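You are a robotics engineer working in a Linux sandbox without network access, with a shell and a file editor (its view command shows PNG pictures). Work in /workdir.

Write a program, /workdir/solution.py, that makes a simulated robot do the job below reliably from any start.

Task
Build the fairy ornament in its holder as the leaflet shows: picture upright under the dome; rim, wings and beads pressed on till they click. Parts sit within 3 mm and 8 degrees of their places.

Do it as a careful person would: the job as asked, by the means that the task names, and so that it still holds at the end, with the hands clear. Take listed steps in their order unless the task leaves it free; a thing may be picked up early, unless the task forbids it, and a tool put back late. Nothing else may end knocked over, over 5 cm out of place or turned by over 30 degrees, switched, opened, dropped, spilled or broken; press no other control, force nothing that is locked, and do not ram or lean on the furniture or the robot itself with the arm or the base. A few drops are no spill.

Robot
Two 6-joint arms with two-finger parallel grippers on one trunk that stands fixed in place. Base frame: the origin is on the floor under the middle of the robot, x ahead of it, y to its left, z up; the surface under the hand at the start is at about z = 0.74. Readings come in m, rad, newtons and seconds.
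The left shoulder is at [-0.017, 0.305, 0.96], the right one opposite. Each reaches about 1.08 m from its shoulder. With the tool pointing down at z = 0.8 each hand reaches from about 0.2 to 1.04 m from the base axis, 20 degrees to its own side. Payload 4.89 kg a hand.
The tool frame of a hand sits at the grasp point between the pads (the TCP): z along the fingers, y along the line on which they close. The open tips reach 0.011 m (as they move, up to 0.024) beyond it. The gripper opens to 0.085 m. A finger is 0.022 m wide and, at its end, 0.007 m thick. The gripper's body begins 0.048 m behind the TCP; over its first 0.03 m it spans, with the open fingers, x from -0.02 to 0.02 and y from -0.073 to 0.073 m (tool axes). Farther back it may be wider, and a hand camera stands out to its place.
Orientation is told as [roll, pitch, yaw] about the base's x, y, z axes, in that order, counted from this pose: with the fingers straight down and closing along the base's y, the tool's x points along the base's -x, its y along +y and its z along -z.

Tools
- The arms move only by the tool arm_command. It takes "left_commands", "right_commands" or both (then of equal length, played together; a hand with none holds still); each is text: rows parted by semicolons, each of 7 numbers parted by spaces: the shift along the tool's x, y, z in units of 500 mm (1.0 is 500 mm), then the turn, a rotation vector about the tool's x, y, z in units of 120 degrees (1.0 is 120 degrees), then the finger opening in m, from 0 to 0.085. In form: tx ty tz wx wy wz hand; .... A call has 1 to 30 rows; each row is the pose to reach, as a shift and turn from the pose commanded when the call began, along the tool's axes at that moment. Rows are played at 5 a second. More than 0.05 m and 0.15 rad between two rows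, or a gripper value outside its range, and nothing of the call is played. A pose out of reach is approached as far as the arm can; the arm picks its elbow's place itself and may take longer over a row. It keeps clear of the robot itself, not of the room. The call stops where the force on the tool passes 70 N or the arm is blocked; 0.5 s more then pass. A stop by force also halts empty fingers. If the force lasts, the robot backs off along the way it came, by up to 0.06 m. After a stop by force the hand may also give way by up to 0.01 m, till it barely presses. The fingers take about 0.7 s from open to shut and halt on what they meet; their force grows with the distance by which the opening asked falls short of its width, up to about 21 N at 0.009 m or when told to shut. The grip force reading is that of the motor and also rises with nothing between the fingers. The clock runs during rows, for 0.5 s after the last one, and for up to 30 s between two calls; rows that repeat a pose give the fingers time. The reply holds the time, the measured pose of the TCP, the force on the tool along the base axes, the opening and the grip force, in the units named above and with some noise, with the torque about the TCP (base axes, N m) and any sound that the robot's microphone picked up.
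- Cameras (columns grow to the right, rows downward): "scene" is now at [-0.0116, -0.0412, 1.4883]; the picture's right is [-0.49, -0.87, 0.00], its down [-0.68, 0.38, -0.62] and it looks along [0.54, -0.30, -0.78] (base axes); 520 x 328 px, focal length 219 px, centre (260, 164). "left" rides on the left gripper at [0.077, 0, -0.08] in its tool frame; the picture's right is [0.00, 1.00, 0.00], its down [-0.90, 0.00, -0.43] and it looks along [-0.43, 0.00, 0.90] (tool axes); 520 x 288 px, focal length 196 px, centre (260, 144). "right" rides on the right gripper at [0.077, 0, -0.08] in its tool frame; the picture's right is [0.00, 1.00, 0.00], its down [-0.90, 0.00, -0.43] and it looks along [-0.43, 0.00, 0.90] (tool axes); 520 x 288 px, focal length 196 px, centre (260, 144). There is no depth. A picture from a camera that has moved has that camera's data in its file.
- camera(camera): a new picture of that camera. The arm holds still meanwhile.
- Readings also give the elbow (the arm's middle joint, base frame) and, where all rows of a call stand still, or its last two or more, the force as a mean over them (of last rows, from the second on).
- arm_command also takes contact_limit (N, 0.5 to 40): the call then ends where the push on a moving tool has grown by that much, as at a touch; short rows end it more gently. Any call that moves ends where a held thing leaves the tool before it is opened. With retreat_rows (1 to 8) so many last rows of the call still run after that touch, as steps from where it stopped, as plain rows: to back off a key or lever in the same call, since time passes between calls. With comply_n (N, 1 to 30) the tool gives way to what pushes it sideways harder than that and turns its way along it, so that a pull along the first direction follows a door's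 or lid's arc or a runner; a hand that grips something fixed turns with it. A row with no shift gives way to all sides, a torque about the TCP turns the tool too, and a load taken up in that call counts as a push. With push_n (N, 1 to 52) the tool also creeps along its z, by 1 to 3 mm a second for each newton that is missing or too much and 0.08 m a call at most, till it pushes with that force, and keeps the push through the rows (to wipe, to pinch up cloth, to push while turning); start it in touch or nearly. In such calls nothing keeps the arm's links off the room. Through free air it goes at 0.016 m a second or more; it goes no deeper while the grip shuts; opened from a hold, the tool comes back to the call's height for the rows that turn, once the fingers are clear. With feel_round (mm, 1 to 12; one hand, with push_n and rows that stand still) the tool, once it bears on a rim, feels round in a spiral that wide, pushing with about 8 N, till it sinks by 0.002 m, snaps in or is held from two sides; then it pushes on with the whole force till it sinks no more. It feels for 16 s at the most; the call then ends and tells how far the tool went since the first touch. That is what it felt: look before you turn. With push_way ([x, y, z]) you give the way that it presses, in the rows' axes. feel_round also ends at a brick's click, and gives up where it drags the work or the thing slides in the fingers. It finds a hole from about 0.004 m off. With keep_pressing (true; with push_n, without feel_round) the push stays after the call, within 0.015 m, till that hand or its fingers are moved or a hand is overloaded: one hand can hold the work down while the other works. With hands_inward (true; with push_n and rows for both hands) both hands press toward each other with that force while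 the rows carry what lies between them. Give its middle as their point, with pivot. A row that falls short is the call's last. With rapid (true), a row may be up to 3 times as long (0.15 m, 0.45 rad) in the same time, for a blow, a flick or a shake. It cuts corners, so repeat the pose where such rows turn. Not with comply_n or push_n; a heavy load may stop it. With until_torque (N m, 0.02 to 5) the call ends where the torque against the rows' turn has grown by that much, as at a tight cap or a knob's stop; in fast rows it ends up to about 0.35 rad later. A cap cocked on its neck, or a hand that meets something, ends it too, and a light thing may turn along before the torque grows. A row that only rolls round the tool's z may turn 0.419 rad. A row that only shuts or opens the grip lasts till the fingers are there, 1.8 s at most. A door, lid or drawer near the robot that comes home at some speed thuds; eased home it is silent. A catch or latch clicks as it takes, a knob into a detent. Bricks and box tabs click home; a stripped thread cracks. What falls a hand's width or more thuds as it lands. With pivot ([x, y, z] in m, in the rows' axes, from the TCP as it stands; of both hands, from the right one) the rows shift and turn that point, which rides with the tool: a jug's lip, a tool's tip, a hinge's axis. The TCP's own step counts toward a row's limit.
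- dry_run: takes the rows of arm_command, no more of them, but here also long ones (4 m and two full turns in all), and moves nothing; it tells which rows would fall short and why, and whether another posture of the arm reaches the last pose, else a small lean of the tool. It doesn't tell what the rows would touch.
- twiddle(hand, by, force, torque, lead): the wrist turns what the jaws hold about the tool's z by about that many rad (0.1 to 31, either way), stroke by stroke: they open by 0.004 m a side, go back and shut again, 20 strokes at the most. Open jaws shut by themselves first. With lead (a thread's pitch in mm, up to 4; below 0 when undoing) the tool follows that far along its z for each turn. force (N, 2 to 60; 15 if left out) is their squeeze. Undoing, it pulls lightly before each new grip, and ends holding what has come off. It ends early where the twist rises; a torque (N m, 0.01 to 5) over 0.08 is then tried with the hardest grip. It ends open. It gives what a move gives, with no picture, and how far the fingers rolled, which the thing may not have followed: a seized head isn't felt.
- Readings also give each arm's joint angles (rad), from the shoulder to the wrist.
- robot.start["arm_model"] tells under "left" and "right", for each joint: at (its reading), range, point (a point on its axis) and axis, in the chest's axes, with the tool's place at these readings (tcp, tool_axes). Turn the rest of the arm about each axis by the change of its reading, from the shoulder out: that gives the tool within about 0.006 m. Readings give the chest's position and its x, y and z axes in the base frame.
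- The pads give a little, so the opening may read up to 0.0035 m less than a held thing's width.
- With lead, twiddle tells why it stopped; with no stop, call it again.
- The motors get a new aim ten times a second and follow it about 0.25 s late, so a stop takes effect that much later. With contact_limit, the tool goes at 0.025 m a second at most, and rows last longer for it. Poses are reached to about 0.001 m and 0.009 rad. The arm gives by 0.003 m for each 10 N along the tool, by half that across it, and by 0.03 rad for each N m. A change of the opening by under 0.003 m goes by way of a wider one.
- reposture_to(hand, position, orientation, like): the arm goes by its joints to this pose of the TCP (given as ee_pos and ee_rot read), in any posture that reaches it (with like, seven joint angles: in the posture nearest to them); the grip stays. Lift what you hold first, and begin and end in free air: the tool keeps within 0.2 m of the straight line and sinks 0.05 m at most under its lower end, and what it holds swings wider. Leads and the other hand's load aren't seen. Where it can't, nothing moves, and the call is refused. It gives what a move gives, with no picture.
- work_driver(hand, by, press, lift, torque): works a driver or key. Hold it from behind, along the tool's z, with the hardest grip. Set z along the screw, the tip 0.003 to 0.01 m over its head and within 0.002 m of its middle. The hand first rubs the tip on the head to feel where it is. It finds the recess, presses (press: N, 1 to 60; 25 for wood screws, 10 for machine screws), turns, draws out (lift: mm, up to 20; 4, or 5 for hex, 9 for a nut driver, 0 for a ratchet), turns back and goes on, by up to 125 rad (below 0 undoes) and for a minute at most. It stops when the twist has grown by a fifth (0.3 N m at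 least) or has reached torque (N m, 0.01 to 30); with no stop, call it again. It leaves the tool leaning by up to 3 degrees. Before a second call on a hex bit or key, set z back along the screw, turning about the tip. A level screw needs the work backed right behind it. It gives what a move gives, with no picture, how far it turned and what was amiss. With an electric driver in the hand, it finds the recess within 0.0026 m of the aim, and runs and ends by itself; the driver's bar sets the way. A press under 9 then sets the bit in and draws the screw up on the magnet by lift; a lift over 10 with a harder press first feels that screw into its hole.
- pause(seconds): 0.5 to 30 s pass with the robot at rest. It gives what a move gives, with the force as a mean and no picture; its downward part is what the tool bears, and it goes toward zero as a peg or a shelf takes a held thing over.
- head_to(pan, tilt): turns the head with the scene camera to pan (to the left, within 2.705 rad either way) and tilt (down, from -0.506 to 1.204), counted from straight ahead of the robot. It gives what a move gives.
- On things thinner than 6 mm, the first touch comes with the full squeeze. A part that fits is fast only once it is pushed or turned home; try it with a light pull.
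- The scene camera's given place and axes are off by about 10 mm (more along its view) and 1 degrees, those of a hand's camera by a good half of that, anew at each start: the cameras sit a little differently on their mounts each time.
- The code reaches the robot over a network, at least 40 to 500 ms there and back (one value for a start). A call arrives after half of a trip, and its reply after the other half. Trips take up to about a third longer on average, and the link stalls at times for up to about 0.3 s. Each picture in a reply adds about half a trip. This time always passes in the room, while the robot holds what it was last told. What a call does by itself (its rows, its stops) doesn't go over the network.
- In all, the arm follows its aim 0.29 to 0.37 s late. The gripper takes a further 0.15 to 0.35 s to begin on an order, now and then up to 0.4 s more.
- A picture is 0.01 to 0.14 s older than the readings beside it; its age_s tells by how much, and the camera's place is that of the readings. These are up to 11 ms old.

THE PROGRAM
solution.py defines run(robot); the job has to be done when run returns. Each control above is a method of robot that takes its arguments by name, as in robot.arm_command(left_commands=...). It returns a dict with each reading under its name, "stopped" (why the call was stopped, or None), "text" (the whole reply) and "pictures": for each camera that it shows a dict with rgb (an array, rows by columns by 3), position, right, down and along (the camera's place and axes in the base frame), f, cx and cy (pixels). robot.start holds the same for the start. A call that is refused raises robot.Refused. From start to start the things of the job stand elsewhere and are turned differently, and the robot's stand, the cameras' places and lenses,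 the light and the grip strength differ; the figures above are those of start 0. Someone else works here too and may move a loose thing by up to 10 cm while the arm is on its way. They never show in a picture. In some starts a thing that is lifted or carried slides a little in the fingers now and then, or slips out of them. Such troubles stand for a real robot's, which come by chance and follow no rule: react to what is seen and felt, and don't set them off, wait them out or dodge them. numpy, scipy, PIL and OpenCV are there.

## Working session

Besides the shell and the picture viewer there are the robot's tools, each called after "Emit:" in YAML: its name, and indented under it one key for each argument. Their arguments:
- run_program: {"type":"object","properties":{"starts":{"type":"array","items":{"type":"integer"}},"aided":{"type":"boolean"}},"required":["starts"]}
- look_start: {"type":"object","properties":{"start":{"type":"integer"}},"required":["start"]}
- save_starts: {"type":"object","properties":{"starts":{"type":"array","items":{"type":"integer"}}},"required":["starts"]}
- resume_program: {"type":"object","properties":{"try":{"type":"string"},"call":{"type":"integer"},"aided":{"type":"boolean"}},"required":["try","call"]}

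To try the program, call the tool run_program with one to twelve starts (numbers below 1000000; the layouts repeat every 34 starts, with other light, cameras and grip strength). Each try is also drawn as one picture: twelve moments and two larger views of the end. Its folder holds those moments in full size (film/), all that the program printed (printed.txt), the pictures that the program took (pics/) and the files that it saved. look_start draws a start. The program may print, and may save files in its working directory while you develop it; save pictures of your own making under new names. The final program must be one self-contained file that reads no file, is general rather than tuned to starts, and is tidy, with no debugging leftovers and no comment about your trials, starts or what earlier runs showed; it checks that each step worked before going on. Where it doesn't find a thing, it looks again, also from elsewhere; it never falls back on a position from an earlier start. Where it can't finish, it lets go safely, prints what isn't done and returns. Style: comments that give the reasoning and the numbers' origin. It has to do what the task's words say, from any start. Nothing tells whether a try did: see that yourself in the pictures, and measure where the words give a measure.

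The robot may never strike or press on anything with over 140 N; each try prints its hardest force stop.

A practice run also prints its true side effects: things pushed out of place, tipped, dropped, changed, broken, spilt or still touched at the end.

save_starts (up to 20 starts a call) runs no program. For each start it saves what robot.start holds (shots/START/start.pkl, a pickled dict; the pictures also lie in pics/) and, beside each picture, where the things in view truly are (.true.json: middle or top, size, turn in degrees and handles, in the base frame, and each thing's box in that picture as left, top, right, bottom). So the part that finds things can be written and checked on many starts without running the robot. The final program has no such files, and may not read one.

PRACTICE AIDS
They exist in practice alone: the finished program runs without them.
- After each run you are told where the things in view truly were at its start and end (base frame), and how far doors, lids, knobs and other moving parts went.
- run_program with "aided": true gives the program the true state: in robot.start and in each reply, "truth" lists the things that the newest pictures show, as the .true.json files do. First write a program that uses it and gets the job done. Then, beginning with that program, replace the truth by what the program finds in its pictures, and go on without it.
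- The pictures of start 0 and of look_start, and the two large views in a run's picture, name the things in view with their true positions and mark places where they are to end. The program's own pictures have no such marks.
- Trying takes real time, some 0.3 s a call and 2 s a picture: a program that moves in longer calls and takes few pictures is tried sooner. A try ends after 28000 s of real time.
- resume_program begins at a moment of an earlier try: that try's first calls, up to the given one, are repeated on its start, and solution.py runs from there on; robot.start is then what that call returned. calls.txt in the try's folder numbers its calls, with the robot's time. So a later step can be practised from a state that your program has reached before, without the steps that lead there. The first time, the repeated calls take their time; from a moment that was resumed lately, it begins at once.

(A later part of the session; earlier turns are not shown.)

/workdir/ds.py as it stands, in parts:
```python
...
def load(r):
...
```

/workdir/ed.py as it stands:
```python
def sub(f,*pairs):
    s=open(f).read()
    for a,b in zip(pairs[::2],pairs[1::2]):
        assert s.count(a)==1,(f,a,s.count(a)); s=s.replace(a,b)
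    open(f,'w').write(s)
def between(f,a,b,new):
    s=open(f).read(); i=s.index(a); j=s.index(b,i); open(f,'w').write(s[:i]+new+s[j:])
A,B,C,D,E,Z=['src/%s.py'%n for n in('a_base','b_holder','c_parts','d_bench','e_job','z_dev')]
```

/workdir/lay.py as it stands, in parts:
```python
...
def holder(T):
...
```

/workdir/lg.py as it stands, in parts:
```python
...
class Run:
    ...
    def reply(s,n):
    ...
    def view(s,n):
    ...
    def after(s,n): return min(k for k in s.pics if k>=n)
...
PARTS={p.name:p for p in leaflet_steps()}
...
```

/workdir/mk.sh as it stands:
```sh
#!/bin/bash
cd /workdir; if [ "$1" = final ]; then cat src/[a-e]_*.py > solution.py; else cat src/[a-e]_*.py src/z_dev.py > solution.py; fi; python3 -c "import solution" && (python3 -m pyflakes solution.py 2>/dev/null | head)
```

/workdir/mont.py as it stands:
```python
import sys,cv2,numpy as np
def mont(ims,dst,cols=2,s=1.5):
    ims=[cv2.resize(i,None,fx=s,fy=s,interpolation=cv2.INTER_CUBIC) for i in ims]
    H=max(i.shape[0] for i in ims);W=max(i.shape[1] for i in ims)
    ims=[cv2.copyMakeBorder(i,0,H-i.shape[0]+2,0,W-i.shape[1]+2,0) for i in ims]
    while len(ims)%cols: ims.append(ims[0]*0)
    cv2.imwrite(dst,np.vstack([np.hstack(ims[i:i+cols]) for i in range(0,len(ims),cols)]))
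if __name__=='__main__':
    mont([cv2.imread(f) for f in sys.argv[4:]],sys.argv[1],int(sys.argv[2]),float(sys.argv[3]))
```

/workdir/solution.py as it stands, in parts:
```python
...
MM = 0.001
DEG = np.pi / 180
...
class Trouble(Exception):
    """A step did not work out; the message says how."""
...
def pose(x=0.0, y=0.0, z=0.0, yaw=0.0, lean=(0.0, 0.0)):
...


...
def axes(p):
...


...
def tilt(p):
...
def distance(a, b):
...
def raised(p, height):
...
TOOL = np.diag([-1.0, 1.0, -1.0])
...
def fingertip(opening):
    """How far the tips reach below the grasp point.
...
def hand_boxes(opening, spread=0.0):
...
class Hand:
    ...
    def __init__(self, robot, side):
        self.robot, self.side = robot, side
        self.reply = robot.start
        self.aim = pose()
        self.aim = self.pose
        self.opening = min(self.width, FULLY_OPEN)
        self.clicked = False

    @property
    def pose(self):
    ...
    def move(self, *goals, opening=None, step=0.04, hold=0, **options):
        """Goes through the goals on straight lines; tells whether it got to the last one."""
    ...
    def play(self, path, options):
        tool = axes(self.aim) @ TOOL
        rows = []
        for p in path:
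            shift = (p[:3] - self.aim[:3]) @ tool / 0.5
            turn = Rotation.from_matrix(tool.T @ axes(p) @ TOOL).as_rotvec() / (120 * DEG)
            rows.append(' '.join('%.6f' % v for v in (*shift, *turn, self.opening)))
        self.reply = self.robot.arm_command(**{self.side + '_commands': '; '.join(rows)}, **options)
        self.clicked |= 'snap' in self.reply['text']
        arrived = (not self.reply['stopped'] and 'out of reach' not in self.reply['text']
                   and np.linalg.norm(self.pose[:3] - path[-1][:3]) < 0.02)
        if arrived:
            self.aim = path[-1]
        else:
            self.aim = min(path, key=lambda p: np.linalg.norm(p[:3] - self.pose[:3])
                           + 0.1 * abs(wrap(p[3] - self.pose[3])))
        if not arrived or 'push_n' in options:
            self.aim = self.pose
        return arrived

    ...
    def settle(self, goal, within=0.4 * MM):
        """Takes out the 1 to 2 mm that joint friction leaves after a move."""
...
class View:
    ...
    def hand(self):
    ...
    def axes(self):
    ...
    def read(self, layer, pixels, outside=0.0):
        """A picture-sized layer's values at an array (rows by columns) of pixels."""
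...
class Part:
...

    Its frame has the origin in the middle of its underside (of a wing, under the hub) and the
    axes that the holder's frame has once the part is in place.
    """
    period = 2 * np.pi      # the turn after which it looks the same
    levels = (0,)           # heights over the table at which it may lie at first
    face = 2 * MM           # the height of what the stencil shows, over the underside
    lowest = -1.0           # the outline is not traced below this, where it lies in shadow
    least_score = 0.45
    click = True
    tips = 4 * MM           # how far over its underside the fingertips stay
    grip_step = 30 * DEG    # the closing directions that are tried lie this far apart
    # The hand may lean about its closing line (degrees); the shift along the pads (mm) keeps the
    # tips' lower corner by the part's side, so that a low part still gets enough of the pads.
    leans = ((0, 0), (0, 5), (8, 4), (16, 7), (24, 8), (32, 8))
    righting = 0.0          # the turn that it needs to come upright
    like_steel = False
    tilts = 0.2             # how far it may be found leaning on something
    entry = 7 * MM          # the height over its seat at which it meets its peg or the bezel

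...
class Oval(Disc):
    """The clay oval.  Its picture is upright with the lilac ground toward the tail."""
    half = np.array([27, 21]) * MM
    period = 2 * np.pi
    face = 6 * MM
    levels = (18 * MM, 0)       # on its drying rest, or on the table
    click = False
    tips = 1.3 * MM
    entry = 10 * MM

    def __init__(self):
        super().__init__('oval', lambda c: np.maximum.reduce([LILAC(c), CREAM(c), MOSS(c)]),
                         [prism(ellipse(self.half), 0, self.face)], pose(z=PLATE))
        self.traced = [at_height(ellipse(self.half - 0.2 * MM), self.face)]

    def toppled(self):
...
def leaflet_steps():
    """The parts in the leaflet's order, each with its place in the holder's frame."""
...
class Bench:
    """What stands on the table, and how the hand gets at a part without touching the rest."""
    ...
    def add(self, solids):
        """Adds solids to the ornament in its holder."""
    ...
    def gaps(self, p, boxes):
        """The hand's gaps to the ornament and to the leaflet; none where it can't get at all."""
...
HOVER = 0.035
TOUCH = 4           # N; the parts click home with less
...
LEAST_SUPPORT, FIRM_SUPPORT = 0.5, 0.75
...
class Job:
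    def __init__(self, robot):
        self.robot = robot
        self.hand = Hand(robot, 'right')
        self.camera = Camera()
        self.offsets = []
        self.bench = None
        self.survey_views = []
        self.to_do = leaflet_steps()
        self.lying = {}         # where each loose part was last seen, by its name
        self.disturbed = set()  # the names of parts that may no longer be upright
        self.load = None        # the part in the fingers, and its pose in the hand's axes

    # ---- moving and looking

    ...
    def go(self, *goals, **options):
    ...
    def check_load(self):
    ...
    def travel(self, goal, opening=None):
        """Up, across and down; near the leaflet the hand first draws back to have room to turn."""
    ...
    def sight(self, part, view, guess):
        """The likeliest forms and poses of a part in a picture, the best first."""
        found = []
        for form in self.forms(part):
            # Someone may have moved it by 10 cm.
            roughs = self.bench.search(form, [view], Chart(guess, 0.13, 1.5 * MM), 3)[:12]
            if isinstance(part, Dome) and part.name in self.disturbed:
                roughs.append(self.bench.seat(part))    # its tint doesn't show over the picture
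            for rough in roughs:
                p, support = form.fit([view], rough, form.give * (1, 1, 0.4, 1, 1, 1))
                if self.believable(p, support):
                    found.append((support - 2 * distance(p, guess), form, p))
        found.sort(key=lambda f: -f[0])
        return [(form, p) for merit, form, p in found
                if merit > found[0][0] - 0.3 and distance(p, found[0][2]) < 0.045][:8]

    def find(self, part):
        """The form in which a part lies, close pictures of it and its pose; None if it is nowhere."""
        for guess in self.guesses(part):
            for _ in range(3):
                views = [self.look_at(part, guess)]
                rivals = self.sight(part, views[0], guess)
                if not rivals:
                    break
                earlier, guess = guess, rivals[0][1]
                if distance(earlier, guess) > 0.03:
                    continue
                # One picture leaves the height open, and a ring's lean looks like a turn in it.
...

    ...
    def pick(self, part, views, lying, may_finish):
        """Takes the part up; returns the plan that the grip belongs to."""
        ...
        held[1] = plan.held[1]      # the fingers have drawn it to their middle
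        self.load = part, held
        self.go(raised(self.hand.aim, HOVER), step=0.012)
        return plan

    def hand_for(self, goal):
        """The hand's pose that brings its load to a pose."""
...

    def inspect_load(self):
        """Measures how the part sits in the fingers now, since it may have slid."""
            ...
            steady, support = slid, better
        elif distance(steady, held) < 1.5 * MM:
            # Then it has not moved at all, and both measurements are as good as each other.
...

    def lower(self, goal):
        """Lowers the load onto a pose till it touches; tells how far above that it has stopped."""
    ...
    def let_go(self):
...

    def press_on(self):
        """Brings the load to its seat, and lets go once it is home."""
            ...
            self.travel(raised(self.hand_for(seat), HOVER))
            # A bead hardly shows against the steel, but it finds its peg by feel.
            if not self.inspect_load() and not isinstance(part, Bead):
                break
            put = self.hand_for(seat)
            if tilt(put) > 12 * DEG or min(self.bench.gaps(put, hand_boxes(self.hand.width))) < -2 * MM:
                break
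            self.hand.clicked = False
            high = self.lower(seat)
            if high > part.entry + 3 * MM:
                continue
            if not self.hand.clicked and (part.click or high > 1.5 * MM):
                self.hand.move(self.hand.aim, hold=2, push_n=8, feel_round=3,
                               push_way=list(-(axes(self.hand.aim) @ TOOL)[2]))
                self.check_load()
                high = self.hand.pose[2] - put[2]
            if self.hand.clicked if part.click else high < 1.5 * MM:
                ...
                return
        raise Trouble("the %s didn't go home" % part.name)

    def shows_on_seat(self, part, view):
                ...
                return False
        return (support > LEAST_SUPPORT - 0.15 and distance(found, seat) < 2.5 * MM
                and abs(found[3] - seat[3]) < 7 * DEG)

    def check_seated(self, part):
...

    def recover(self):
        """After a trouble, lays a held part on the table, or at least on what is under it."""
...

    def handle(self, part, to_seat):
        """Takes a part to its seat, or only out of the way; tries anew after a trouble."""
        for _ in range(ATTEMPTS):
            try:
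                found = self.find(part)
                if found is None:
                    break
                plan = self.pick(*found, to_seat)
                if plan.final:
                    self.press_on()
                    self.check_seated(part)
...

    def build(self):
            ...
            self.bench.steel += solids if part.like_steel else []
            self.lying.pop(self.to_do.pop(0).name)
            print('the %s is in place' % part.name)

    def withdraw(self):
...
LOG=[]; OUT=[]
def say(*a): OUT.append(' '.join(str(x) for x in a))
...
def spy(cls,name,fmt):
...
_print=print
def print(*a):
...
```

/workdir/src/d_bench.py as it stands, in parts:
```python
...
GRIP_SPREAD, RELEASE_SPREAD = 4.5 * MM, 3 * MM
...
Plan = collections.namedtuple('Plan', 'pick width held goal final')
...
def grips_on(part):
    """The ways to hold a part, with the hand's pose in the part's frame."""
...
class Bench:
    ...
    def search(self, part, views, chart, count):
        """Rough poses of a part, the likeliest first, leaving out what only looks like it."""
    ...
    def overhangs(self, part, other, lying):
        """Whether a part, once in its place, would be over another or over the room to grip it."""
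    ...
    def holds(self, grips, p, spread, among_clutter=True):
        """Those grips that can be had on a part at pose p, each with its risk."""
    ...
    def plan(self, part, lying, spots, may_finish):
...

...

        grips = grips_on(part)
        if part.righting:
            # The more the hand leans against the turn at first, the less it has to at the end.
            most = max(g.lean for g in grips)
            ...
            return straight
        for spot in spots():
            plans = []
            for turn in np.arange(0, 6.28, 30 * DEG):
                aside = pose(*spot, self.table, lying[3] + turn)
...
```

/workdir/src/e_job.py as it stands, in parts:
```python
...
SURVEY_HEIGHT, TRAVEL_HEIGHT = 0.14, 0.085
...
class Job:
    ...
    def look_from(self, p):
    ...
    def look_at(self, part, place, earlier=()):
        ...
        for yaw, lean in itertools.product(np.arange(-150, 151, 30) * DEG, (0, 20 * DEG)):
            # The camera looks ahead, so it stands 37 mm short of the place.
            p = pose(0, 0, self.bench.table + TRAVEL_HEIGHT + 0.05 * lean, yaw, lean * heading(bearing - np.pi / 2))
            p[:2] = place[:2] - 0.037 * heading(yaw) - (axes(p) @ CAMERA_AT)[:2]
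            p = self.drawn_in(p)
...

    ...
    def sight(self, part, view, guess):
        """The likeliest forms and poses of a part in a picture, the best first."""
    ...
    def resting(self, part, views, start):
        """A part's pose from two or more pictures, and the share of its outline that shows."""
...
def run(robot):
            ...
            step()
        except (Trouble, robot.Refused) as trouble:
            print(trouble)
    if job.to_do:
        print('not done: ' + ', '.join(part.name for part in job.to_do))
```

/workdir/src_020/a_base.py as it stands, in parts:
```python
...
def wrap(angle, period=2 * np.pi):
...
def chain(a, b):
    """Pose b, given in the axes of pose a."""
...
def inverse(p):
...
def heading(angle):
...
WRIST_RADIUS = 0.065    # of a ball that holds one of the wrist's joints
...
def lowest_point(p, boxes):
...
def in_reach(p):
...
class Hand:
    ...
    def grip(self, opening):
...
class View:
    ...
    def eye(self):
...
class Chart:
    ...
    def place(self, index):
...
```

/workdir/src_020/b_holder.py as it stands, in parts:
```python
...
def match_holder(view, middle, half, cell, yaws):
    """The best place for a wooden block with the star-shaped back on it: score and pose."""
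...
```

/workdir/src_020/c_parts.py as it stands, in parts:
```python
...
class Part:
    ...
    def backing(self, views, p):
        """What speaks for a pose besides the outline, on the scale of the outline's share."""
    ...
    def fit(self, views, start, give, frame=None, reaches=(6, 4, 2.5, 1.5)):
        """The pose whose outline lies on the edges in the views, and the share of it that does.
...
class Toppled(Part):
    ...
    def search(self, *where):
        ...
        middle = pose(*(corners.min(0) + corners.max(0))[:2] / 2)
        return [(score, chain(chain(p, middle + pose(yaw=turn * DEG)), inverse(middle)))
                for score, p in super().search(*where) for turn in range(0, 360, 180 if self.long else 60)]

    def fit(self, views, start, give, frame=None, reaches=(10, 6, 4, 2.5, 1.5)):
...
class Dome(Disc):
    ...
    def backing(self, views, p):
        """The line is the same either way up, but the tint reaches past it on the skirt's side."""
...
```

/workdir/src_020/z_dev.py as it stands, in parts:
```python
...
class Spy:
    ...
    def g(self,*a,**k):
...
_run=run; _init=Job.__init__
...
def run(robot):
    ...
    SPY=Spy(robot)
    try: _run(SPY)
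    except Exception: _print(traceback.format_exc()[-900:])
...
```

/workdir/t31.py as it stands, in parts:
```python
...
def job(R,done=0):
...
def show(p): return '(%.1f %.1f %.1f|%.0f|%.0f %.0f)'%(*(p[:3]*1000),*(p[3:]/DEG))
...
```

```bash
cd /workdir && python3 - <<'E'
from ed import *
sub(A,"        self.clicked = False\n","        self.clicked = self.popped = False      # what has been heard since these were reset\n",
"        self.clicked |= 'snap' in self.reply['text']\n","        self.clicked |= 'snap' in self.reply['text']\n        self.popped |= 'pop' in self.reply['text']\n")
sub(C,"    least_score = 0.45\n    click = True\n","    least_score = 0.45\n    shown_on_seat = 0.65    # the share of its outline that has to show once it is in place\n    click = True\n",
"    levels = (18 * MM, 0)       # on its drying rest, or on the table\n","    levels = (18 * MM, 0)       # on its drying rest, or on the table\n    shown_on_seat = 0.35        # the bezel's walls hide half of it\n")
sub(E,"        self.to_do = leaflet_steps()\n","        self.to_do, self.done = leaflet_steps(), []\n",
"        self.load = None        # the part in the fingers, and its pose in the hand's axes\n",
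"        self.load = None        # the part in the fingers, and its pose in the hand's axes\n        self.gripped = 0.0      # the opening at which they took it\n",
"""            if isinstance(part, Dome) and part.name in self.disturbed:
                roughs.append(self.bench.seat(part))    # its tint doesn't show over the picture
""","""            # On its seat, a search would miss the dome for its faint tint and a bead as steel.
            if part.name in self.disturbed and (isinstance(part, Dome) or self.hand.clicked):
                roughs.append(self.bench.seat(part))
""",
"        self.load = part, held\n        self.go(raised(self.hand.aim, HOVER), step=0.012)","        self.load, self.gripped = (part, held), self.hand.width\n        self.go(raised(self.hand.aim, HOVER), step=0.012)",
"        elif distance(steady, held) < 1.5 * MM:","        elif distance(steady, held) < 1.5 * MM and abs(steady[3] - held[3]) < 2 * DEG:",
"""    def inspect_load(self):""",'''    def well_held(self):
        """A round part may ride up between the fingers, whose tips then close in under it."""
        return self.hand.width > self.gripped - 1.5 * MM

    def inspect_load(self):''',
"""        return (support > LEAST_SUPPORT - 0.15 and distance(found, seat) < 2.5 * MM
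                and abs(found[3] - seat[3]) < 7 * DEG)
""","""        return (support > part.shown_on_seat and distance(found, seat) < 3 * MM
                and abs(found[3] - seat[3]) < 8 * DEG)
""",
'''        """Takes a part to its seat, or only out of the way; tries anew after a trouble."""
''','''        """Takes a part to its seat, or only out of the way; tries anew after a trouble."""
        seat = self.bench.seat(part)
        self.hand.clicked = False
''',
"""                    break
                plan = self.pick(*found, to_seat)
""","""                    break
                # Once it has clicked on, lifting it would take the ornament out of its holder.
                if self.hand.clicked and np.linalg.norm((found[2] - seat)[:3]) < 4 * MM:
                    return
                plan = self.pick(*found, to_seat)
""",
"""            self.lying.pop(self.to_do.pop(0).name)
            print('the %s is in place' % part.name)
""","""            self.done.append(self.to_do.pop(0))
            self.lying.pop(part.name)
            print('the %s is in place' % part.name)
            if self.hand.popped:
                self.press_again()
""",
"    def recover(self):",'''    def press_again(self):
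        """A pop means that a part has come loose: presses each, newest first, till one clicks."""
        self.hand.clicked = self.hand.popped = False
        for part in (part for part in self.done[::-1] if part.click):
            # The tips are 7 mm thick; they go onto the rim's lip, or shut onto a hub or a bead.
            opening = 2 * part.half.min() - 15 * MM
            top = raised(self.bench.seat(part), part.height + fingertip(opening))
            self.travel(raised(top, 6 * MM), opening)
            self.hand.settle(raised(top, 6 * MM), 0.7 * MM)
            self.hand.move(raised(self.hand.aim, -10 * MM), step=MM, hold=1, contact_limit=2 * TOUCH)
            self.hand.move(raised(top, HOVER))
            if self.hand.clicked:
                return
        print('something popped, but no part clicked when pressed again')

    def recover(self):''')
between(E,"            # A bead hardly shows against the steel, but","        raise Trouble(\"the %s didn't go home\"",'''            # A bead hardly shows against the steel, but it finds its peg by feel.
            if not (self.well_held() and (self.inspect_load() or isinstance(part, Bead))):
                break
            put = self.hand_for(seat)
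            if tilt(put) > 12 * DEG or min(self.bench.gaps(put, hand_boxes(self.hand.width))) < -2 * MM:
                break
            self.hand.clicked = False
            if self.lower(seat) < part.entry + 3 * MM and not self.is_home(put) and self.well_held():
                self.hand.move(self.hand.aim, hold=2, push_n=2 * TOUCH, feel_round=3,
                               push_way=list(-(axes(self.hand.aim) @ TOOL)[2]))
                self.check_load()
            if self.is_home(put):
                self.let_go()
                return
''')
sub(E,"    def press_on(self):",'''    def is_home(self, put):
        """Whether the load has clicked on; oval and dome are silent, so their height has to tell."""
        return self.hand.clicked if self.load[0].click else self.hand.pose[2] < put[2] + 1.5 * MM

    def press_on(self):''')
E
./mk.sh; python3 - <<'E'
import sys; sys.path.insert(0,'/workdir')
import solution as s
for o in(0,.0004,.0008,.04): print(o,s.fingertip(o))
E
cat t31.py; cat lg.py | head -60
```

```text
0 0.024389366317441076
0.0004 0.024406238673804467
0.0008 0.02442240332241779
0.04 0.022567231635519866
# replays Job.sight + the two-view choice on logged pictures:  t31.py run part n1 n2 [n1 n2 ...]
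from lg import *
def job(R,done=0):
    J=Job.__new__(Job); J.bench=Bench(R.holder); J.lying={}; J.disturbed=set(PARTS)
    for p in leaflet_steps()[:done]:
        s=p.solids_at(J.bench.seat(p)); J.bench.add(s); J.bench.steel+=s if p.like_steel else []
    return J
def show(p): return '(%.1f %.1f %.1f|%.0f|%.0f %.0f)'%(*(p[:3]*1000),*(p[3:]/DEG))
def test(r,name,a,b,guess=None):
    R=Run(r); part=PARTS[name]; J=job(R,list(PARTS).index(name)); V=[R.view(a),R.view(b)]
    T=[t for t in V[0].truth or [] if t['name'].endswith(name if 'bead' not in name else 'bead')]
    if guess is None:
        v=V[0]; guess=pose(*(v.eye[:2]+.037*heading(v.hand[3])),J.bench.table)
    t=min(T,key=lambda t:distance(np.array(t['centre']),guess),default=None)
    t0=time.time(); rivals=J.sight(part,V[0],guess); fits=[(f,*J.resting(f,V,p)) for f,p in rivals]
    fits=sorted([(q+f.backing(V,p),f,p) for f,p,q in fits],key=lambda f:-f[0])
    o=[f for f in fits if f[1].righting!=fits[0][1].righting][:1]
    print(r,name,a,t and (t['centre'],t['tilt']),' vs '.join('T%.0f %s %.2f'%(f.righting/DEG,show(p),q) for q,f,p in fits[:1]+o),'%.0fs'%(time.time()-t0))
    return R,J,V,fits
if __name__=='__main__':
    for a in [('017_start48','oval',60,62),('017_start48','oval',62,65),('017_start48','oval',36,38),('016_start36','rim',109,111),('016_start36','rim',111,114),('016_start36','rim',85,87),('015_start40','dome',88,90),('015_start40','dome',54,56),('015_start73','dome',58,60),('012_start55','dome',54,57),('012_start65','dome',56,59)]:
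        R=Run(a[0]); test(a[0],a[1],R.after(a[2]),R.after(max(a[3],R.after(a[2])+1)))
from ds import *
class Run:
    def __init__(s,r):
        d=pickle.load(open(glob.glob('runs/'+r+'*')[-1]+'/log.pkl','rb')); s.d=d; s.log=d['log']; s.cam=Camera(); s.cam.mount,s.cam.bias,s.cam.white=d['mount'],d['bias'],d['white']; s.holder=d['holder']
        s.pics=[k+1 for k,l in enumerate(s.log) if l[0]=='camera']
    def reply(s,n):
        while 'right_gripper_width' not in s.log[n-1][2]: n-=1
        return s.log[n-1][2]
    def view(s,n):
        q=s.log[n-1][2]['pictures']['right']; v=View(q,s.reply(n)['right_gripper_width'],s.cam); v.rgb=q['rgb']; v.truth=s.log[n-1][2].get('truth'); v.n=n; return v
    def before(s,n): return max(k for k in s.pics if k<=n)
    def after(s,n): return min(k for k in s.pics if k>=n)
def crop(v,m,size,out=300):
    m=np.round(m).astype(int); return cv2.resize(cv2.copyMakeBorder(v.rgb[...,::-1],300,300,300,300,0)[m[1]+300-size:m[1]+300+size,m[0]+300-size:m[0]+300+size],(out,out),interpolation=cv2.INTER_CUBIC),m
def draw(part,v,p,size=None,out=300):
    P,u,n=part.outline(v,p); _,f,_,_=part.sightings(v,p,1.5); size=size or int(np.ptp(u,axis=0).max()*.6+10)
    im,m=crop(v,(u.min(0)+u.max(0))/2,size,out); k=out/2/size
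    for pts,c in((u,(0,0,255)),(f,(255,255,0))):
        for q in ((pts-m+size+.5)*k).astype(int):
            if (q>=0).all(): im[q[1]:q[1]+2,q[0]:q[0]+2]=c
    return im
PARTS={p.name:p for p in leaflet_steps()}
def form_of(f):
    p=PARTS[f[1]]
    if len(f)<7 or f[6] is None: return p
    return min(p.toppled(),key=lambda t:np.abs(t.solids[0]-f[6][0]).max())
```

```bash
cd /workdir && cat ds.py | head -20; cat > t39.py <<'E'
from t31 import *
import types
def test2(r,a,b):
    R=Run(r); a=R.after(a); b=R.after(b) ; part=PARTS['dome']; J=job(R,1); J.hand=types.SimpleNamespace(clicked=False); V=[R.view(a),R.view(b)]
    T=[t for t in V[0].truth or [] if t['name'].endswith('dome')]
    v=V[0]; guess=pose(*(v.eye[:2]+.037*heading(v.hand[3])),J.bench.table)
    if T: guess[:2]=T[0]['centre'][:2]
    rivals=J.sight(part,V[0],guess); fits=[(f,*J.resting(f,V,p)) for f,p in rivals]
    print(r,a,b,T and (T[0]['centre'],T[0]['tilt']),'H',show(R.holder))
    for f,p,q in sorted(fits,key=lambda f:-f[2])[:4]: print('    T%.0f %s q%.2f back %.2f'%(f.righting/DEG,show(p),q,f.backing(V,p)))
if __name__=='__main__':
  for a in [('018_start40',280,280),('015_start40',88,90),('015_start40',54,56),('015_start73',58,60),('012_start55',54,57),('012_start65',56,59)]: test2(*a)
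E
python3 t39.py; grep -l "dome T112" runs/*/dev.txt; grep -h "find dome" runs/01[89]*/dev.txt runs/020*/dev.txt | cut -c1-150
```

```text
import pickle,time,glob,sys
from mont import mont
SRC=''.join(open(f).read() for f in sorted(glob.glob('src/[a-e]_*.py')))
exec(SRC)
np.set_printoptions(suppress=True,precision=2,linewidth=170)
RUNS=sorted(glob.glob('runs/00[89]_*'))
import os
def load(r):
    L=pickle.load(open(r+'/log.pkl','rb')); cam=Camera(); V=[View(q,q['read']['right_gripper_width'],cam) for q in L]
    cam.bias=np.median([v.place-q['read']['right_ee_pos'] for v,q in zip(V,L)],0)
    for v,q in zip(V,L): v.tag=q['tag']; v.truth=q['truth']; v.rgb=q['rgb']
    if os.path.exists(r+'/cal.npy'): x=np.load(r+'/cal.npy'); cam.mount=x[:6]; h=x[6:]
    else:
        H=[t for q in L for t in q['truth'] if t['name']=='ornament back'][0]['centre']
        U=[v for v in V if v.tag=='holder']; h,m=calibrate(U,pose(H[0],H[1],.758))
        h,m=calibrate(U+[v for v in V if v.tag=='survey' and abs(v.eye[0]-H[0])<.2],h); np.save(r+'/cal.npy',np.r_[cam.mount,h])
    for v in V: v.clear=v.beside_fingers()
    return V,h
BOSS={'pink wing':(-16.1,-23.4),'purple wing':(-16.1,23.4),'yellow wing':(13,-15.2),'green wing':(13,15.2)}
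def truth(views):
018_start40 280 280 ([0.66, -0.32, 0.773], 0) H (659.8 -320.1 757.6|0|0 0)
    T0 (659.9 -320.7 766.6|1|0 -0) q0.65 back -0.07
    T112 (659.9 -320.7 766.6|1|0 -0) q0.65 back 0.07
015_start40 88 90 ([0.69, -0.103, 0.746], 180) H (659.7 -320.1 757.7|0|0 0)
    T0 (690.2 -103.1 739.7|95|-0 -0) q0.99 back -0.05
    T112 (690.2 -103.1 739.7|95|-0 -0) q0.99 back 0.05
    T0 (690.2 -103.1 739.7|95|-0 -0) q0.98 back -0.05
    T112 (690.2 -103.1 739.7|95|-0 -0) q0.98 back 0.05
015_start40 54 56 ([0.651, -0.1, 0.75], 12) H (659.7 -320.1 757.7|0|0 0)
    T0 (649.0 -100.0 744.0|80|4 12) q1.00 back -0.08
    T112 (649.0 -100.0 744.0|80|4 12) q1.00 back 0.08
    T0 (649.0 -100.0 744.0|80|4 12) q1.00 back -0.06
    T112 (649.0 -100.0 744.0|80|4 12) q1.00 back 0.06
015_start73 58 60 ([0.811, -0.235, 0.746], 0) H (709.8 -370.0 757.7|-0|0 0)
    T0 (810.7 -235.1 739.7|86|-0 -0) q1.00 back 0.17
    T112 (810.7 -235.1 739.7|86|-0 -0) q1.00 back -0.17
    T0 (810.7 -235.1 739.7|86|-0 -0) q1.00 back 0.17
    T112 (810.7 -235.1 739.7|86|-0 -0) q1.00 back -0.17
012_start55 54 57 [] H (860.3 -319.9 758.2|0|0 0)
    T0 (984.6 -214.9 740.2|149|0 0) q0.99 back 0.08
    T112 (984.6 -214.9 740.2|149|0 0) q0.99 back -0.08
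    T0 (984.6 -214.9 740.2|149|0 0) q0.99 back 0.08
    T112 (984.6 -214.9 740.2|149|0 0) q0.99 back -0.08
012_start65 56 59 [] H (759.8 -320.3 757.8|0|0 0)
    T0 (952.0 -0.8 754.5|66|1 -1) q0.89 back 0.13
    T112 (952.0 -0.8 754.5|66|1 -1) q0.89 back -0.13
    T0 (952.0 -0.8 754.6|66|1 -1) q0.89 back 0.13
    T112 (952.0 -0.8 754.6|66|1 -1) q0.89 back -0.13
runs/016_start36/dev.txt
runs/016_start73/dev.txt
runs/018_start40/dev.txt
runs/018_start62/dev.txt
runs/019_start10/dev.txt
runs/019_start12/dev.txt
runs/019_start20/dev.txt
runs/019_start3/dev.txt
runs/020_start11/dev.txt
runs/021_start107/dev.txt
runs/021_start123/dev.txt
   find dome T0 (649.1 -100.0 743.9|80.4|4.2 12.0) true tilt 12 z 750 off 1 [1.9s]
   find dome T0 (463.7 -92.3 739.6|79.6|0.0 0.0) true tilt 0 z 746 off 0 [1.9s]
   find dome T112 (505.4 42.4 739.6|97.7|0.0 -0.0) true tilt 180 z 746 off 1 [4.1s]
   find dome T0 (463.6 -125.0 739.6|91.0|0.0 0.0) true tilt 0 z 746 off 0 [5.8s]
   find dome T0 (584.8 -119.1 739.9|106.0|0.0 -0.0) true tilt 0 z 746 off 0 [2.1s]
   find dome T112 (705.4 -578.6 739.9|100.3|-0.0 -0.0) true tilt 180 z 746 off 1 [4.1s]
   find dome T0 (788.3 -711.7 739.9|87.8|-0.0 -0.0) true tilt 0 z 746 off 0 [5.1s]
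   find dome T0 (587.9 -142.2 739.9|16.9|0.0 -0.0) true tilt 0 z 746 off 0 [2.3s]
   find dome T112 (674.2 -264.8 739.9|-0.1|-0.0 -0.0) true tilt 180 z 746 off 0 [6.8s]
   find dome T112 (653.4 -576.7 739.9|59.7|-0.0 -0.0) true tilt 180 z 746 off 1 [4.3s]
   find dome T0 (473.7 -71.7 739.9|77.9|-0.0 0.0) true tilt 0 z 746 off 0 [3.9s]
   find dome T0 (816.0 -129.0 739.6|67.3|0.0 -0.0) true tilt 0 z 746 off 0 [2.1s]
   find dome T112 (762.2 -298.1 770.0|163.1|-26.4 -0.3) true tilt 26 z 775 off 0 [4.4s]
   find dome T0 (564.1 -576.5 739.6|134.0|-0.0 -0.0) true tilt 0 z 746 off 1 [3.7s]
   find dome T0 (683.8 -229.8 739.8|182.8|-0.0 -0.0) true tilt 0 z 746 off 0 [2.3s]
   find dome T0 (685.7 -160.7 739.8|173.8|-0.0 -0.0) true tilt 0 z 746 off 0 [6.4s]
   find dome T0 (783.3 -295.2 749.3|159.5|-25.3 -0.6) true tilt 25 z 755 off 1 [13.0s]
   find dome T0 (618.9 -338.2 739.8|162.2|-0.0 -0.0) true tilt 0 z 746 off 0 [4.4s]
   find dome T0 (851.9 -52.8 740.0|104.3|0.0 0.0) true tilt 0 z 746 off 0 [2.1s]
   find dome T0 (775.6 -234.9 743.1|7.1|-5.4 3.2) true tilt 8 z 749 off 0 [7.4s]
   find dome T0 (572.1 -240.9 740.0|7.2|0.0 -0.0) true tilt 0 z 746 off 0 [4.2s]
   find dome T0 (799.0 -121.1 739.5|141.1|0.0 0.0) true tilt 0 z 746 off 0 [1.9s]
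   find dome T0 (800.9 -181.4 739.5|141.9|0.0 -0.0) true tilt 0 z 746 off 0 [5.3s]
   find dome T0 (759.9 -321.2 768.0|-0.3|-3.5 -4.4) true tilt 0 z 773 off 1 [2.5s]
   find dome T0 (709.7 -257.3 739.8|-1.1|0.0 0.0) true tilt 0 z 746 off 0 [2.6s]
   find dome T0 (587.9 -142.1 739.8|17.0|0.0 0.0) true tilt 0 z 746 off 0 [1.5s]
```

```bash
cd /workdir && python3 - <<'E'
from ed import *
sub(E,"""                # Once it has clicked on, lifting it would take the ornament out of its holder.
                if self.hand.clicked and np.linalg.norm((found[2] - seat)[:3]) < 4 * MM:
                    return
                plan = self.pick(*found, to_seat)
""","""                form, views, lying = found
                # Once it has clicked on, lifting it would take the ornament out of its holder.
                if self.hand.clicked and np.linalg.norm((lying - seat)[:3]) < 4 * MM:
                    return
                # Only on the bare table does a fallen dome show which way up it is.
                in_doubt = (isinstance(part, Dome) and part.name in self.disturbed
                            and lying[2] > self.bench.table + 2 * MM)
                plan = self.pick(form, views, lying, to_seat and not in_doubt)
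""")
E
cat > x_pop.py <<'E'

# harness: pops parts after they have clicked, and squeezes a bead up the fingers
_let=Job.let_go; POPPED=set()
def let_go(s):
    part=s.load[0]
    if part.click and s.hand.clicked and part.name in('rim','purple wing','upper tail bead') and part.name not in POPPED:
        POPPED.add(part.name); a=s.hand.aim.copy()
        for k in range(1,5):
            for d in((pose(y=k*.0012),pose(y=-k*.0012)) if part.name!='purple wing' else (pose(yaw=k*.06),pose(yaw=-k*.06))):
                if not s.hand.popped: s.hand.move(a+d,hold=1); say('   WIGGLE',k,s.hand.reply['right_wrist_force'],s.hand.reply['right_torque'])
        s.hand.move(a,hold=1)
    _let(s)
Job.let_go=let_go
spy(Job,'press_again',lambda s,r:'clicked %s popped %s'%(s.hand.clicked,s.hand.popped))
E
./mk.sh; cat x_pop.py >> solution.py
```

```text
(no output)
```

Emit:
run_program:
  starts: [117]

```text
start 117: the program ran to its end; ended at 602 s after 299 calls; force stops 0; side effects: none; picture: runs/022_start117/film.png
truly, at the start (base frame, m): dusted clay oval middle [0.623, -0.132, 0.761], turned -77.0 degrees; glass dome middle [0.74, 0.002, 0.746], turned -168.0 degrees; brass rim middle [0.804, -0.329, 0.747], turned -152.0 degrees; purple wing middle [0.712, -0.452, 0.746], turned 65.0 degrees; pink wing middle [0.775, -0.044, 0.746], turned -69.0 degrees; green wing middle [0.819, -0.222, 0.746], turned 104.0 degrees; yellow wing middle [0.601, -0.602, 0.746], turned -135.0 degrees; pearl bead middle [0.776, -0.503, 0.747], turned -112.0 degrees; pearl bead middle [0.479, -0.335, 0.747], turned 26.0 degrees; pearl bead middle [0.498, -0.404, 0.747], turned 15.0 degrees; picket fence middle [0.6, 0.045, 0.757], turned -85.0 degrees; picket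 fence middle [0.66, 0.045, 0.757], turned -94.0 degrees; drying rest middle [0.622, -0.095, 0.749], turned -89.0 degrees; window wall middle [0.602, 0.145, 0.771], turned -93.0 degrees; signpost middle [0.734, 0.066, 0.765], turned -100.0 degrees; window wall middle [0.672, 0.145, 0.771], turned -84.0 degrees
truly, at the end (base frame, m): dusted clay oval middle [0.659, -0.321, 0.764], turned -91.0 degrees; glass dome middle [0.66, -0.321, 0.773], turned -91.0 degrees; brass rim middle [0.66, -0.32, 0.768], turned -90.0 degrees; purple wing middle [0.694, -0.386, 0.767], turned -90.0 degrees; pink wing middle [0.694, -0.254, 0.767], turned -89.0 degrees; green wing middle [0.626, -0.375, 0.767], turned -90.0 degrees; yellow wing middle [0.626, -0.265, 0.767], turned -90.0 degrees; pearl bead middle [0.613, -0.32, 0.768], turned -111.0 degrees; pearl bead middle [0.707, -0.32, 0.768], turned 45.0 degrees; pearl bead middle [0.591, -0.32, 0.768], turned 15.0 degrees; ornament back middle [0.658, -0.32, 0.764], turned -90.0 degrees; drying rest middle [0.622, -0.095, 0.749], turned -89.0 degrees; leaflet middle [0.969, -0.32, 0.873], turned -90.0 degrees; picket fence middle [0.6, 0.045, 0.757], turned -85.0 degrees; picket fence middle [0.66, 0.045, 0.757], turned -94.0 degrees; plain wall middle [0.602, 0.24, 0.771], turned -86.0 degrees
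#88 the rim isn't where it was a moment ago
calls 299 t 601.7 cpu 82 left 0
```

```bash
cd /workdir && grep -E "WIGGLE|heard|press_again|>>" runs/022_start117/dev.txt | cut -c1-170
```

```text
>> the oval is in place t=122
>> the dome is in place t=173
>> the rim isn't where it was a moment ago t=187
    #110 heard: snap; TOUCH
   WIGGLE 1 [1.8, -0.9, 0.6] [0.03, 0.01, 0.02]
   WIGGLE 1 [1.7, 2.6, -0.7] [0.0, -0.04, 0.02]
   WIGGLE 2 [-1.8, -3.8, -0.2] [0.0, -0.08, 0.0]
   WIGGLE 2 [1.3, 8.5, 0.0] [0.0, -0.02, -0.08]
   WIGGLE 3 [-1.3, -6.0, 0.4] [0.01, -0.03, -0.03]
   WIGGLE 3 [0.8, 13.0, 0.7] [-0.02, 0.0, -0.05]
   WIGGLE 4 [-1.4, -8.4, 0.7] [0.04, -0.01, 0.04]
   WIGGLE 4 [2.2, 14.7, -2.5] [0.05, -0.03, -0.09]
>> the rim is in place t=247
    #144 heard: snap; TOUCH
>> the pink wing is in place t=298
    #165 heard: snap; TOUCH
   WIGGLE 1 [0.5, 0.5, 0.1] [-0.02, 0.02, -0.3]
   WIGGLE 1 [-1.0, -0.6, 0.3] [-0.01, 0.01, 0.01]
   WIGGLE 2 [0.0, 0.6, -0.5] [0.0, 0.0, -0.27]
   WIGGLE 2 [1.0, 2.5, -0.5] [0.0, 0.01, 0.13]
   WIGGLE 3 [2.5, 0.9, -1.3] [-0.01, -0.06, -0.27]
   WIGGLE 3 [0.1, 0.4, -0.8] [-0.01, -0.04, 0.31]
   WIGGLE 4 [-0.8, 0.2, 0.4] [0.0, 0.01, -0.24]
   WIGGLE 4 [-0.2, -0.1, 0.1] [0.0, -0.01, 0.35]
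>> the purple wing is in place t=358
    #195 heard: snap; TOUCH
>> the yellow wing is in place t=401
    #221 heard: snap; TOUCH
>> the green wing is in place t=460
    #243 heard: snap; TOUCH
>> the top bead is in place t=503
    #262 heard: snap; TOUCH
   WIGGLE 1 [2.4, -0.6, 0.1] [-0.02, -0.08, -0.01]
   WIGGLE 1 [1.9, 2.8, -0.6] [0.04, -0.04, -0.01]
   WIGGLE 2 [1.0, -5.5, -0.5] [-0.11, -0.06, -0.01]
   WIGGLE 2 [2.5, 2.6, -0.4] [0.03, -0.05, 0.02]
   WIGGLE 3 [1.1, -9.9, -0.2] [-0.18, -0.09, -0.03]
   WIGGLE 3 [2.8, 8.2, -0.9] [0.15, -0.05, 0.01]
   WIGGLE 4 [-0.5, -11.4, 0.5] [-0.25, -0.04, -0.01]
   WIGGLE 4 [1.4, 10.9, 0.5] [0.21, -0.07, 0.02]
>> the upper tail bead is in place t=555
    #295 heard: snap; TOUCH
>> the lower tail bead is in place t=600
```

```bash
cd /workdir && grep -E "heard|>>" runs/012_start40/dev.txt | cut -c1-170; ls runs/012_start40; cat runs/012_start40/printed.txt | tail -5; grep -c . runs/012_start40/calls.txt; sed -n 94,99p runs/012_start40/calls.txt | cut -c1-200
```

```text
>> the oval is in place t=112
>> the dome is in place t=154
    #96 heard: snap; TOUCH
    #97 heard: pop
>> the rim is in place t=197
>> the pink wing slipped out of the fingers t=221
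>> the fingers didn't close on the pink wing t=246
>> the fingers didn't close on the pink wing t=270
>> the fingers didn't close on the pink wing t=294
>> the fingers didn't close on the pink wing t=317
>> the fingers didn't close on the pink wing t=341
>> the fingers didn't close on the pink wing t=365
>> the fingers didn't close on the pink wing t=388
>> giving up on the pink wing t=388
>> not done: pink wing, purple wing, yellow wing, green wing, top bead, upper tail bead, lower tail bead t=390
calls.txt
dev.txt
film
film.png
log.pkl
pics
printed.txt
solution.py
#168 the fingers didn't close on the pink wing
#177 the fingers didn't close on the pink wing
#177 giving up on the pink wing
#178 not done: pink wing, purple wing, yellow wing, green wing, top bead, upper tail bead, lower tail bead
calls 178 t 390.4 cpu 59 left 7
178
94 187.2 s arm_command
95 188.4 s arm_command
96 192.6 s arm_command
97 194.5 s arm_command
98 196.8 s arm_command
99 197.0 s camera
```

```bash
cd /workdir && ./mk.sh && cat >> solution.py <<'E'

def build(s):
    _print([l for l in s.robot.start['text'].split('\n') if 'heard' in l])
    s.bench=Bench(pose(.6598,-.3201,.7580)); s.done=s.to_do[:3]; s.to_do=[]
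    s.hand.move(raised(s.hand.aim,HOVER),step=.008)
    s.press_again(); _print('clicked',s.hand.clicked,'popped',s.hand.popped)
    for n,k,o in LOG: _print(np.array(o['right_ee_pos'])*1000,o['right_wrist_force'],o['right_gripper_width'],[l for l in o['text'].split('\n') if 'heard' in l])
Job.build=build
E
```

```text
(no output)
```

Emit:
resume_program:
  try: "012_start40"
  call: 97

```text
start 40: the program ran to its end; ended at 202 s after 5 calls; force stops 0; side effects: none; picture: runs/023_start40/film.png
truly, at the start (base frame, m): dusted clay oval middle [0.583, -0.156, 0.761], turned -96.0 degrees; glass dome middle [0.651, -0.1, 0.75], turned -10.0 degrees; brass rim middle [0.834, -0.079, 0.747], turned -130.0 degrees; purple wing middle [0.531, -0.46, 0.746], turned 146.0 degrees; pink wing middle [0.681, -0.493, 0.746], turned 104.0 degrees; green wing middle [0.562, -0.607, 0.746], turned -159.0 degrees; yellow wing middle [0.797, -0.467, 0.746], turned 120.0 degrees; pearl bead middle [0.817, -0.575, 0.747], turned 17.0 degrees; pearl bead middle [0.806, -0.328, 0.747], turned 6.0 degrees; pearl bead middle [0.516, -0.539, 0.747], turned 15.0 degrees; picket fence middle [0.6, 0.045, 0.757], turned -85.0 degrees; window wall middle [0.602, 0.145, 0.771], turned -93.0 degrees; picket fence middle [0.66, 0.045, 0.757], turned -94.0 degrees; drying rest middle [0.594, -0.121, 0.749], turned -108.0 degrees; ornament back middle [0.659, -0.32, 0.764], turned -90.0 degrees; window wall middle [0.672, 0.145, 0.771], turned -84.0 degrees
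truly, at the end (base frame, m): dusted clay oval middle [0.659, -0.32, 0.764], turned -91.0 degrees; glass dome middle [0.66, -0.32, 0.773], turned -95.0 degrees; brass rim middle [0.66, -0.32, 0.768], turned -91.0 degrees; purple wing middle [0.531, -0.46, 0.746], turned 146.0 degrees; pink wing middle [0.681, -0.493, 0.746], turned 104.0 degrees; green wing middle [0.562, -0.607, 0.746], turned -159.0 degrees; yellow wing middle [0.797, -0.467, 0.746], turned 120.0 degrees; pearl bead middle [0.817, -0.575, 0.747], turned 17.0 degrees; pearl bead middle [0.806, -0.328, 0.747], turned 6.0 degrees; pearl bead middle [0.516, -0.539, 0.747], turned 15.0 degrees; ornament back middle [0.658, -0.32, 0.764], turned -90.0 degrees; drying rest middle [0.594, -0.121, 0.749], turned -108.0 degrees; leaflet middle [0.962, -0.36, 0.873], turned -88.0 degrees; picket fence middle [0.66, 0.045, 0.757], turned -94.0 degrees; picket fence middle [0.6, 0.045, 0.757], turned -85.0 degrees; signpost middle [0.734, 0.066, 0.765], turned -100.0 degrees
[]
clicked True popped False
[ 659.7 -319.5  821.6] [0.0, -0.2, 0.2] 0.062 []
[ 659.8 -319.7  805.1] [-0.7, 0.6, -0.5] 0.0399 []
[ 659.3 -320.4  797.9] [-1.9, 0.5, 7.7] 0.0402 ['heard: snap']
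[ 659.9 -320.9  833.7] [-0.1, -1.2, 0.1] 0.0399 []
calls 5 t 201.6 cpu 1 left 0
```

```bash
cd /workdir && python3 - <<'E'
from ed import *
sub(E,"""            if self.hand.popped:
                self.press_again()
""","""            for _ in range(3):
                if self.hand.popped:
                    self.press_again()
""",
"""        return self.hand.clicked if self.load[0].click else self.hand.pose[2] < put[2] + 1.5 * MM
""","""        return self.hand.clicked if self.load[0].click else -3 * MM < self.hand.pose[2] - put[2] < 1.5 * MM
""")
E
./mk.sh final; awk 'length>105{print FILENAME":"FNR": "length": "$0}' src/[a-e]_*.py; python3 -m pyflakes solution.py; python3 - <<'E'
import re,ast,collections
s=open('/workdir/solution.py').read(); t=ast.parse(s)
names=[n.name for n in ast.walk(t) if isinstance(n,(ast.FunctionDef,ast.ClassDef))]+[x.id for n in t.body if isinstance(n,ast.Assign) for tg in n.targets for x in ast.walk(tg) if isinstance(x,ast.Name)]
print([n for n in set(names) if len(re.findall(r'\b'+n+r'\b',s))<2])
E
wc solution.py
```

```text
src/c_parts.py:208: 107:                 for score, p in super().search(*where) for turn in range(0, 360, 180 if self.long else 60)]
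src/d_bench.py:63: 109:         tips = np.append(middle + shift * MM * heading(angle), part.tips + 11 * MM * abs(np.sin(lean * DEG)))
src/d_bench.py:180: 106:         if min(lowest_point(p, boxes), joints[:, 2].min() - WRIST_RADIUS) < self.table or not in_reach(p):
src/d_bench.py:233: 107:                      Plan(pick.hand, pick.grip.width, inverse(end.grip.hand), end.part, not part.righting))
src/d_bench.py:257: 112:         picks = [hold._replace(risk=hold.risk + np.sin(2 * hold.grip.angle) ** 2 * np.ptp(part.half) / (3 * MM))
src/d_bench.py:268: 113:                 onward = best(direct(self.holds([g for g in fit if g.shift == 0 or g.lean], aside, GRIP_SPREAD)))
src/e_job.py:96: 116:             p = pose(0, 0, self.bench.table + TRAVEL_HEIGHT + 0.05 * lean, yaw, lean * heading(bearing - np.pi / 2))
src/e_job.py:134: 107:             close.append(self.look_from(pose(*(holder[:2] + past * heading(yaw * DEG)), holder[2] + height,
src/e_job.py:137: 109:                 holder = match_holder(close[0], holder, 0.14, MM, holder[3] + np.arange(-10, 11, 2) * DEG)[1]
src/e_job.py:311: 111:         steady, support = part.fit([view], held, np.array([0.003, 0.0005, 1e-4, 0.1, 0.003, 0.003]), view.hand)
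src/e_job.py:314: 116:         if better > support + 0.1 and (np.linalg.norm((slid - held)[:3]) > 1.5 * MM or tilt(slid - held) > 4 * DEG):
src/e_job.py:352: 107:         return self.hand.clicked if self.load[0].click else -3 * MM < self.hand.pose[2] - put[2] < 1.5 * MM
src/e_job.py:383: 109:             if not any(distance(p, seat) < 0.008 and abs(wrap(p[3] - seat[3])) < 45 * DEG for _, p in rough):
src/e_job.py:461: 106:                 if other.name in self.lying and self.bench.overhangs(part, other, self.lying[other.name]):
[]
 1777 10610 84242 solution.py
python3.13: No module named pyflakes
```

```bash
cd /workdir && python3 - <<'E'
from ed import *
sub(C,"""        return [(score, chain(chain(p, middle + pose(yaw=turn * DEG)), inverse(middle)))
                for score, p in super().search(*where) for turn in range(0, 360, 180 if self.long else 60)]
""","""        turns = np.arange(0, 360, 180 if self.long else 60) * DEG
        return [(score, chain(chain(p, middle + pose(yaw=turn)), inverse(middle)))
                for score, p in super().search(*where) for turn in turns]
""")
sub(D,"""        tips = np.append(middle + shift * MM * heading(angle), part.tips + 11 * MM * abs(np.sin(lean * DEG)))
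""","""        dip = 11 * MM * abs(np.sin(lean * DEG))
        tips = np.append(middle + shift * MM * heading(angle), part.tips + dip)
""",
"""        if min(lowest_point(p, boxes), joints[:, 2].min() - WRIST_RADIUS) < self.table or not in_reach(p):
""","""        lowest = min(lowest_point(p, boxes), joints[:, 2].min() - WRIST_RADIUS)
        if lowest < self.table or not in_reach(p):
""",
"""                     Plan(pick.hand, pick.grip.width, inverse(end.grip.hand), end.part, not part.righting))
""","""                     Plan(pick.hand, pick.grip.width, inverse(end.grip.hand), end.part, final))
""",
"""        grips = grips_on(part)
        if part.righting:
""","""        grips, final = grips_on(part), not part.righting
        if part.righting:
""",
"""        picks = [hold._replace(risk=hold.risk + np.sin(2 * hold.grip.angle) ** 2 * np.ptp(part.half) / (3 * MM))
""","""        ovalness = np.ptp(part.half) / (3 * MM)
        picks = [hold._replace(risk=hold.risk + ovalness * np.sin(2 * hold.grip.angle) ** 2)
""",
"""        for spot in spots():
            plans = []
""","""        centred = [g for g in fit if g.shift == 0 or g.lean]
        for spot in spots():
            plans = []
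""",
"self.holds([g for g in fit if g.shift == 0 or g.lean], aside, GRIP_SPREAD)","self.holds(centred, aside, GRIP_SPREAD)")
sub(E,"""            # The camera looks ahead, so it stands 37 mm short of the place.
            p = pose(0, 0, self.bench.table + TRAVEL_HEIGHT + 0.05 * lean, yaw, lean * heading(bearing - np.pi / 2))
""","""            height = self.bench.table + TRAVEL_HEIGHT + 0.05 * lean
            p = pose(0, 0, height, yaw, lean * heading(bearing - np.pi / 2))
            # The camera looks ahead, so it stands 37 mm short of the place.
""",
"""            close.append(self.look_from(pose(*(holder[:2] + past * heading(yaw * DEG)), holder[2] + height,
                                             yaw * DEG, lean * DEG * heading((yaw + 90) * DEG))))
            if len(close) == 1:
                holder = match_holder(close[0], holder, 0.14, MM, holder[3] + np.arange(-10, 11, 2) * DEG)[1]
""","""            place = holder[:3] + (*(past * heading(yaw * DEG)), height)
            close.append(self.look_from(pose(*place, yaw * DEG, lean * DEG * heading((yaw + 90) * DEG))))
            if len(close) == 1:
                yaws = holder[3] + np.arange(-10, 11, 2) * DEG
                holder = match_holder(close[0], holder, 0.14, MM, yaws)[1]
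""",
"""        steady, support = part.fit([view], held, np.array([0.003, 0.0005, 1e-4, 0.1, 0.003, 0.003]), view.hand)
""","""        steady, support = part.fit([view], held, np.array([0.003, 0.0005, 1e-4, 0.1, 0.003, 0.003]),
                                   view.hand)
""",
"""        if better > support + 0.1 and (np.linalg.norm((slid - held)[:3]) > 1.5 * MM or tilt(slid - held) > 4 * DEG):
""","""        moved = np.linalg.norm((slid - held)[:3]) > 1.5 * MM or tilt(slid - held) > 4 * DEG
        if moved and better > support + 0.1:
""",
"""        return self.hand.clicked if self.load[0].click else -3 * MM < self.hand.pose[2] - put[2] < 1.5 * MM
""","""        if self.load[0].click:
            return self.hand.clicked
        return -3 * MM < self.hand.pose[2] - put[2] < 1.5 * MM
""",
"""            if not any(distance(p, seat) < 0.008 and abs(wrap(p[3] - seat[3])) < 45 * DEG for _, p in rough):
""","""            if not any(distance(p, seat) < 0.008 and abs(wrap(p[3] - seat[3])) < 45 * DEG
                       for _, p in rough):
""",
"""                if other.name in self.lying and self.bench.overhangs(part, other, self.lying[other.name]):
""","""                lying = self.lying.get(other.name)
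                if lying is not None and self.bench.overhangs(part, other, lying):
""",
"""        except (Trouble, robot.Refused) as trouble:
            print(trouble)
""","""        except Exception as trouble:    # whatever went wrong, the hand still has to get clear
            print(trouble)
""")
sub(Z,"    try: _run(SPY)","    b=Job.build\n    def build(s):\n        try: b(s)\n        except Trouble: raise\n        except Exception: _print(traceback.format_exc()[-900:]); raise\n    Job.build=build\n    try: _run(SPY)")
E
./mk.sh; awk 'length>105{print FILENAME":"FNR": "length": "$0}' src/[a-e]_*.py; rm -rf src_023; cp -r src src_023; python3 -c "
used=[0,1,3,6,7,9,10,11,12,13,20,23,31,36,39,40,41,44,48,49,51,52,55,57,60,62,65,73,86,99,102,104,106,107,110,116,117,118,119,120,121,123]
import collections; c=collections.Counter(u%34 for u in used); print([(k,c[k]) for k in range(34)])"
```

```text
[(0, 2), (1, 1), (2, 2), (3, 1), (4, 1), (5, 3), (6, 2), (7, 2), (8, 1), (9, 1), (10, 2), (11, 1), (12, 1), (13, 1), (14, 2), (15, 2), (16, 1), (17, 2), (18, 3), (19, 1), (20, 1), (21, 2), (22, 0), (23, 2), (24, 0), (25, 0), (26, 1), (27, 0), (28, 1), (29, 0), (30, 0), (31, 3), (32, 0), (33, 0)]
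```

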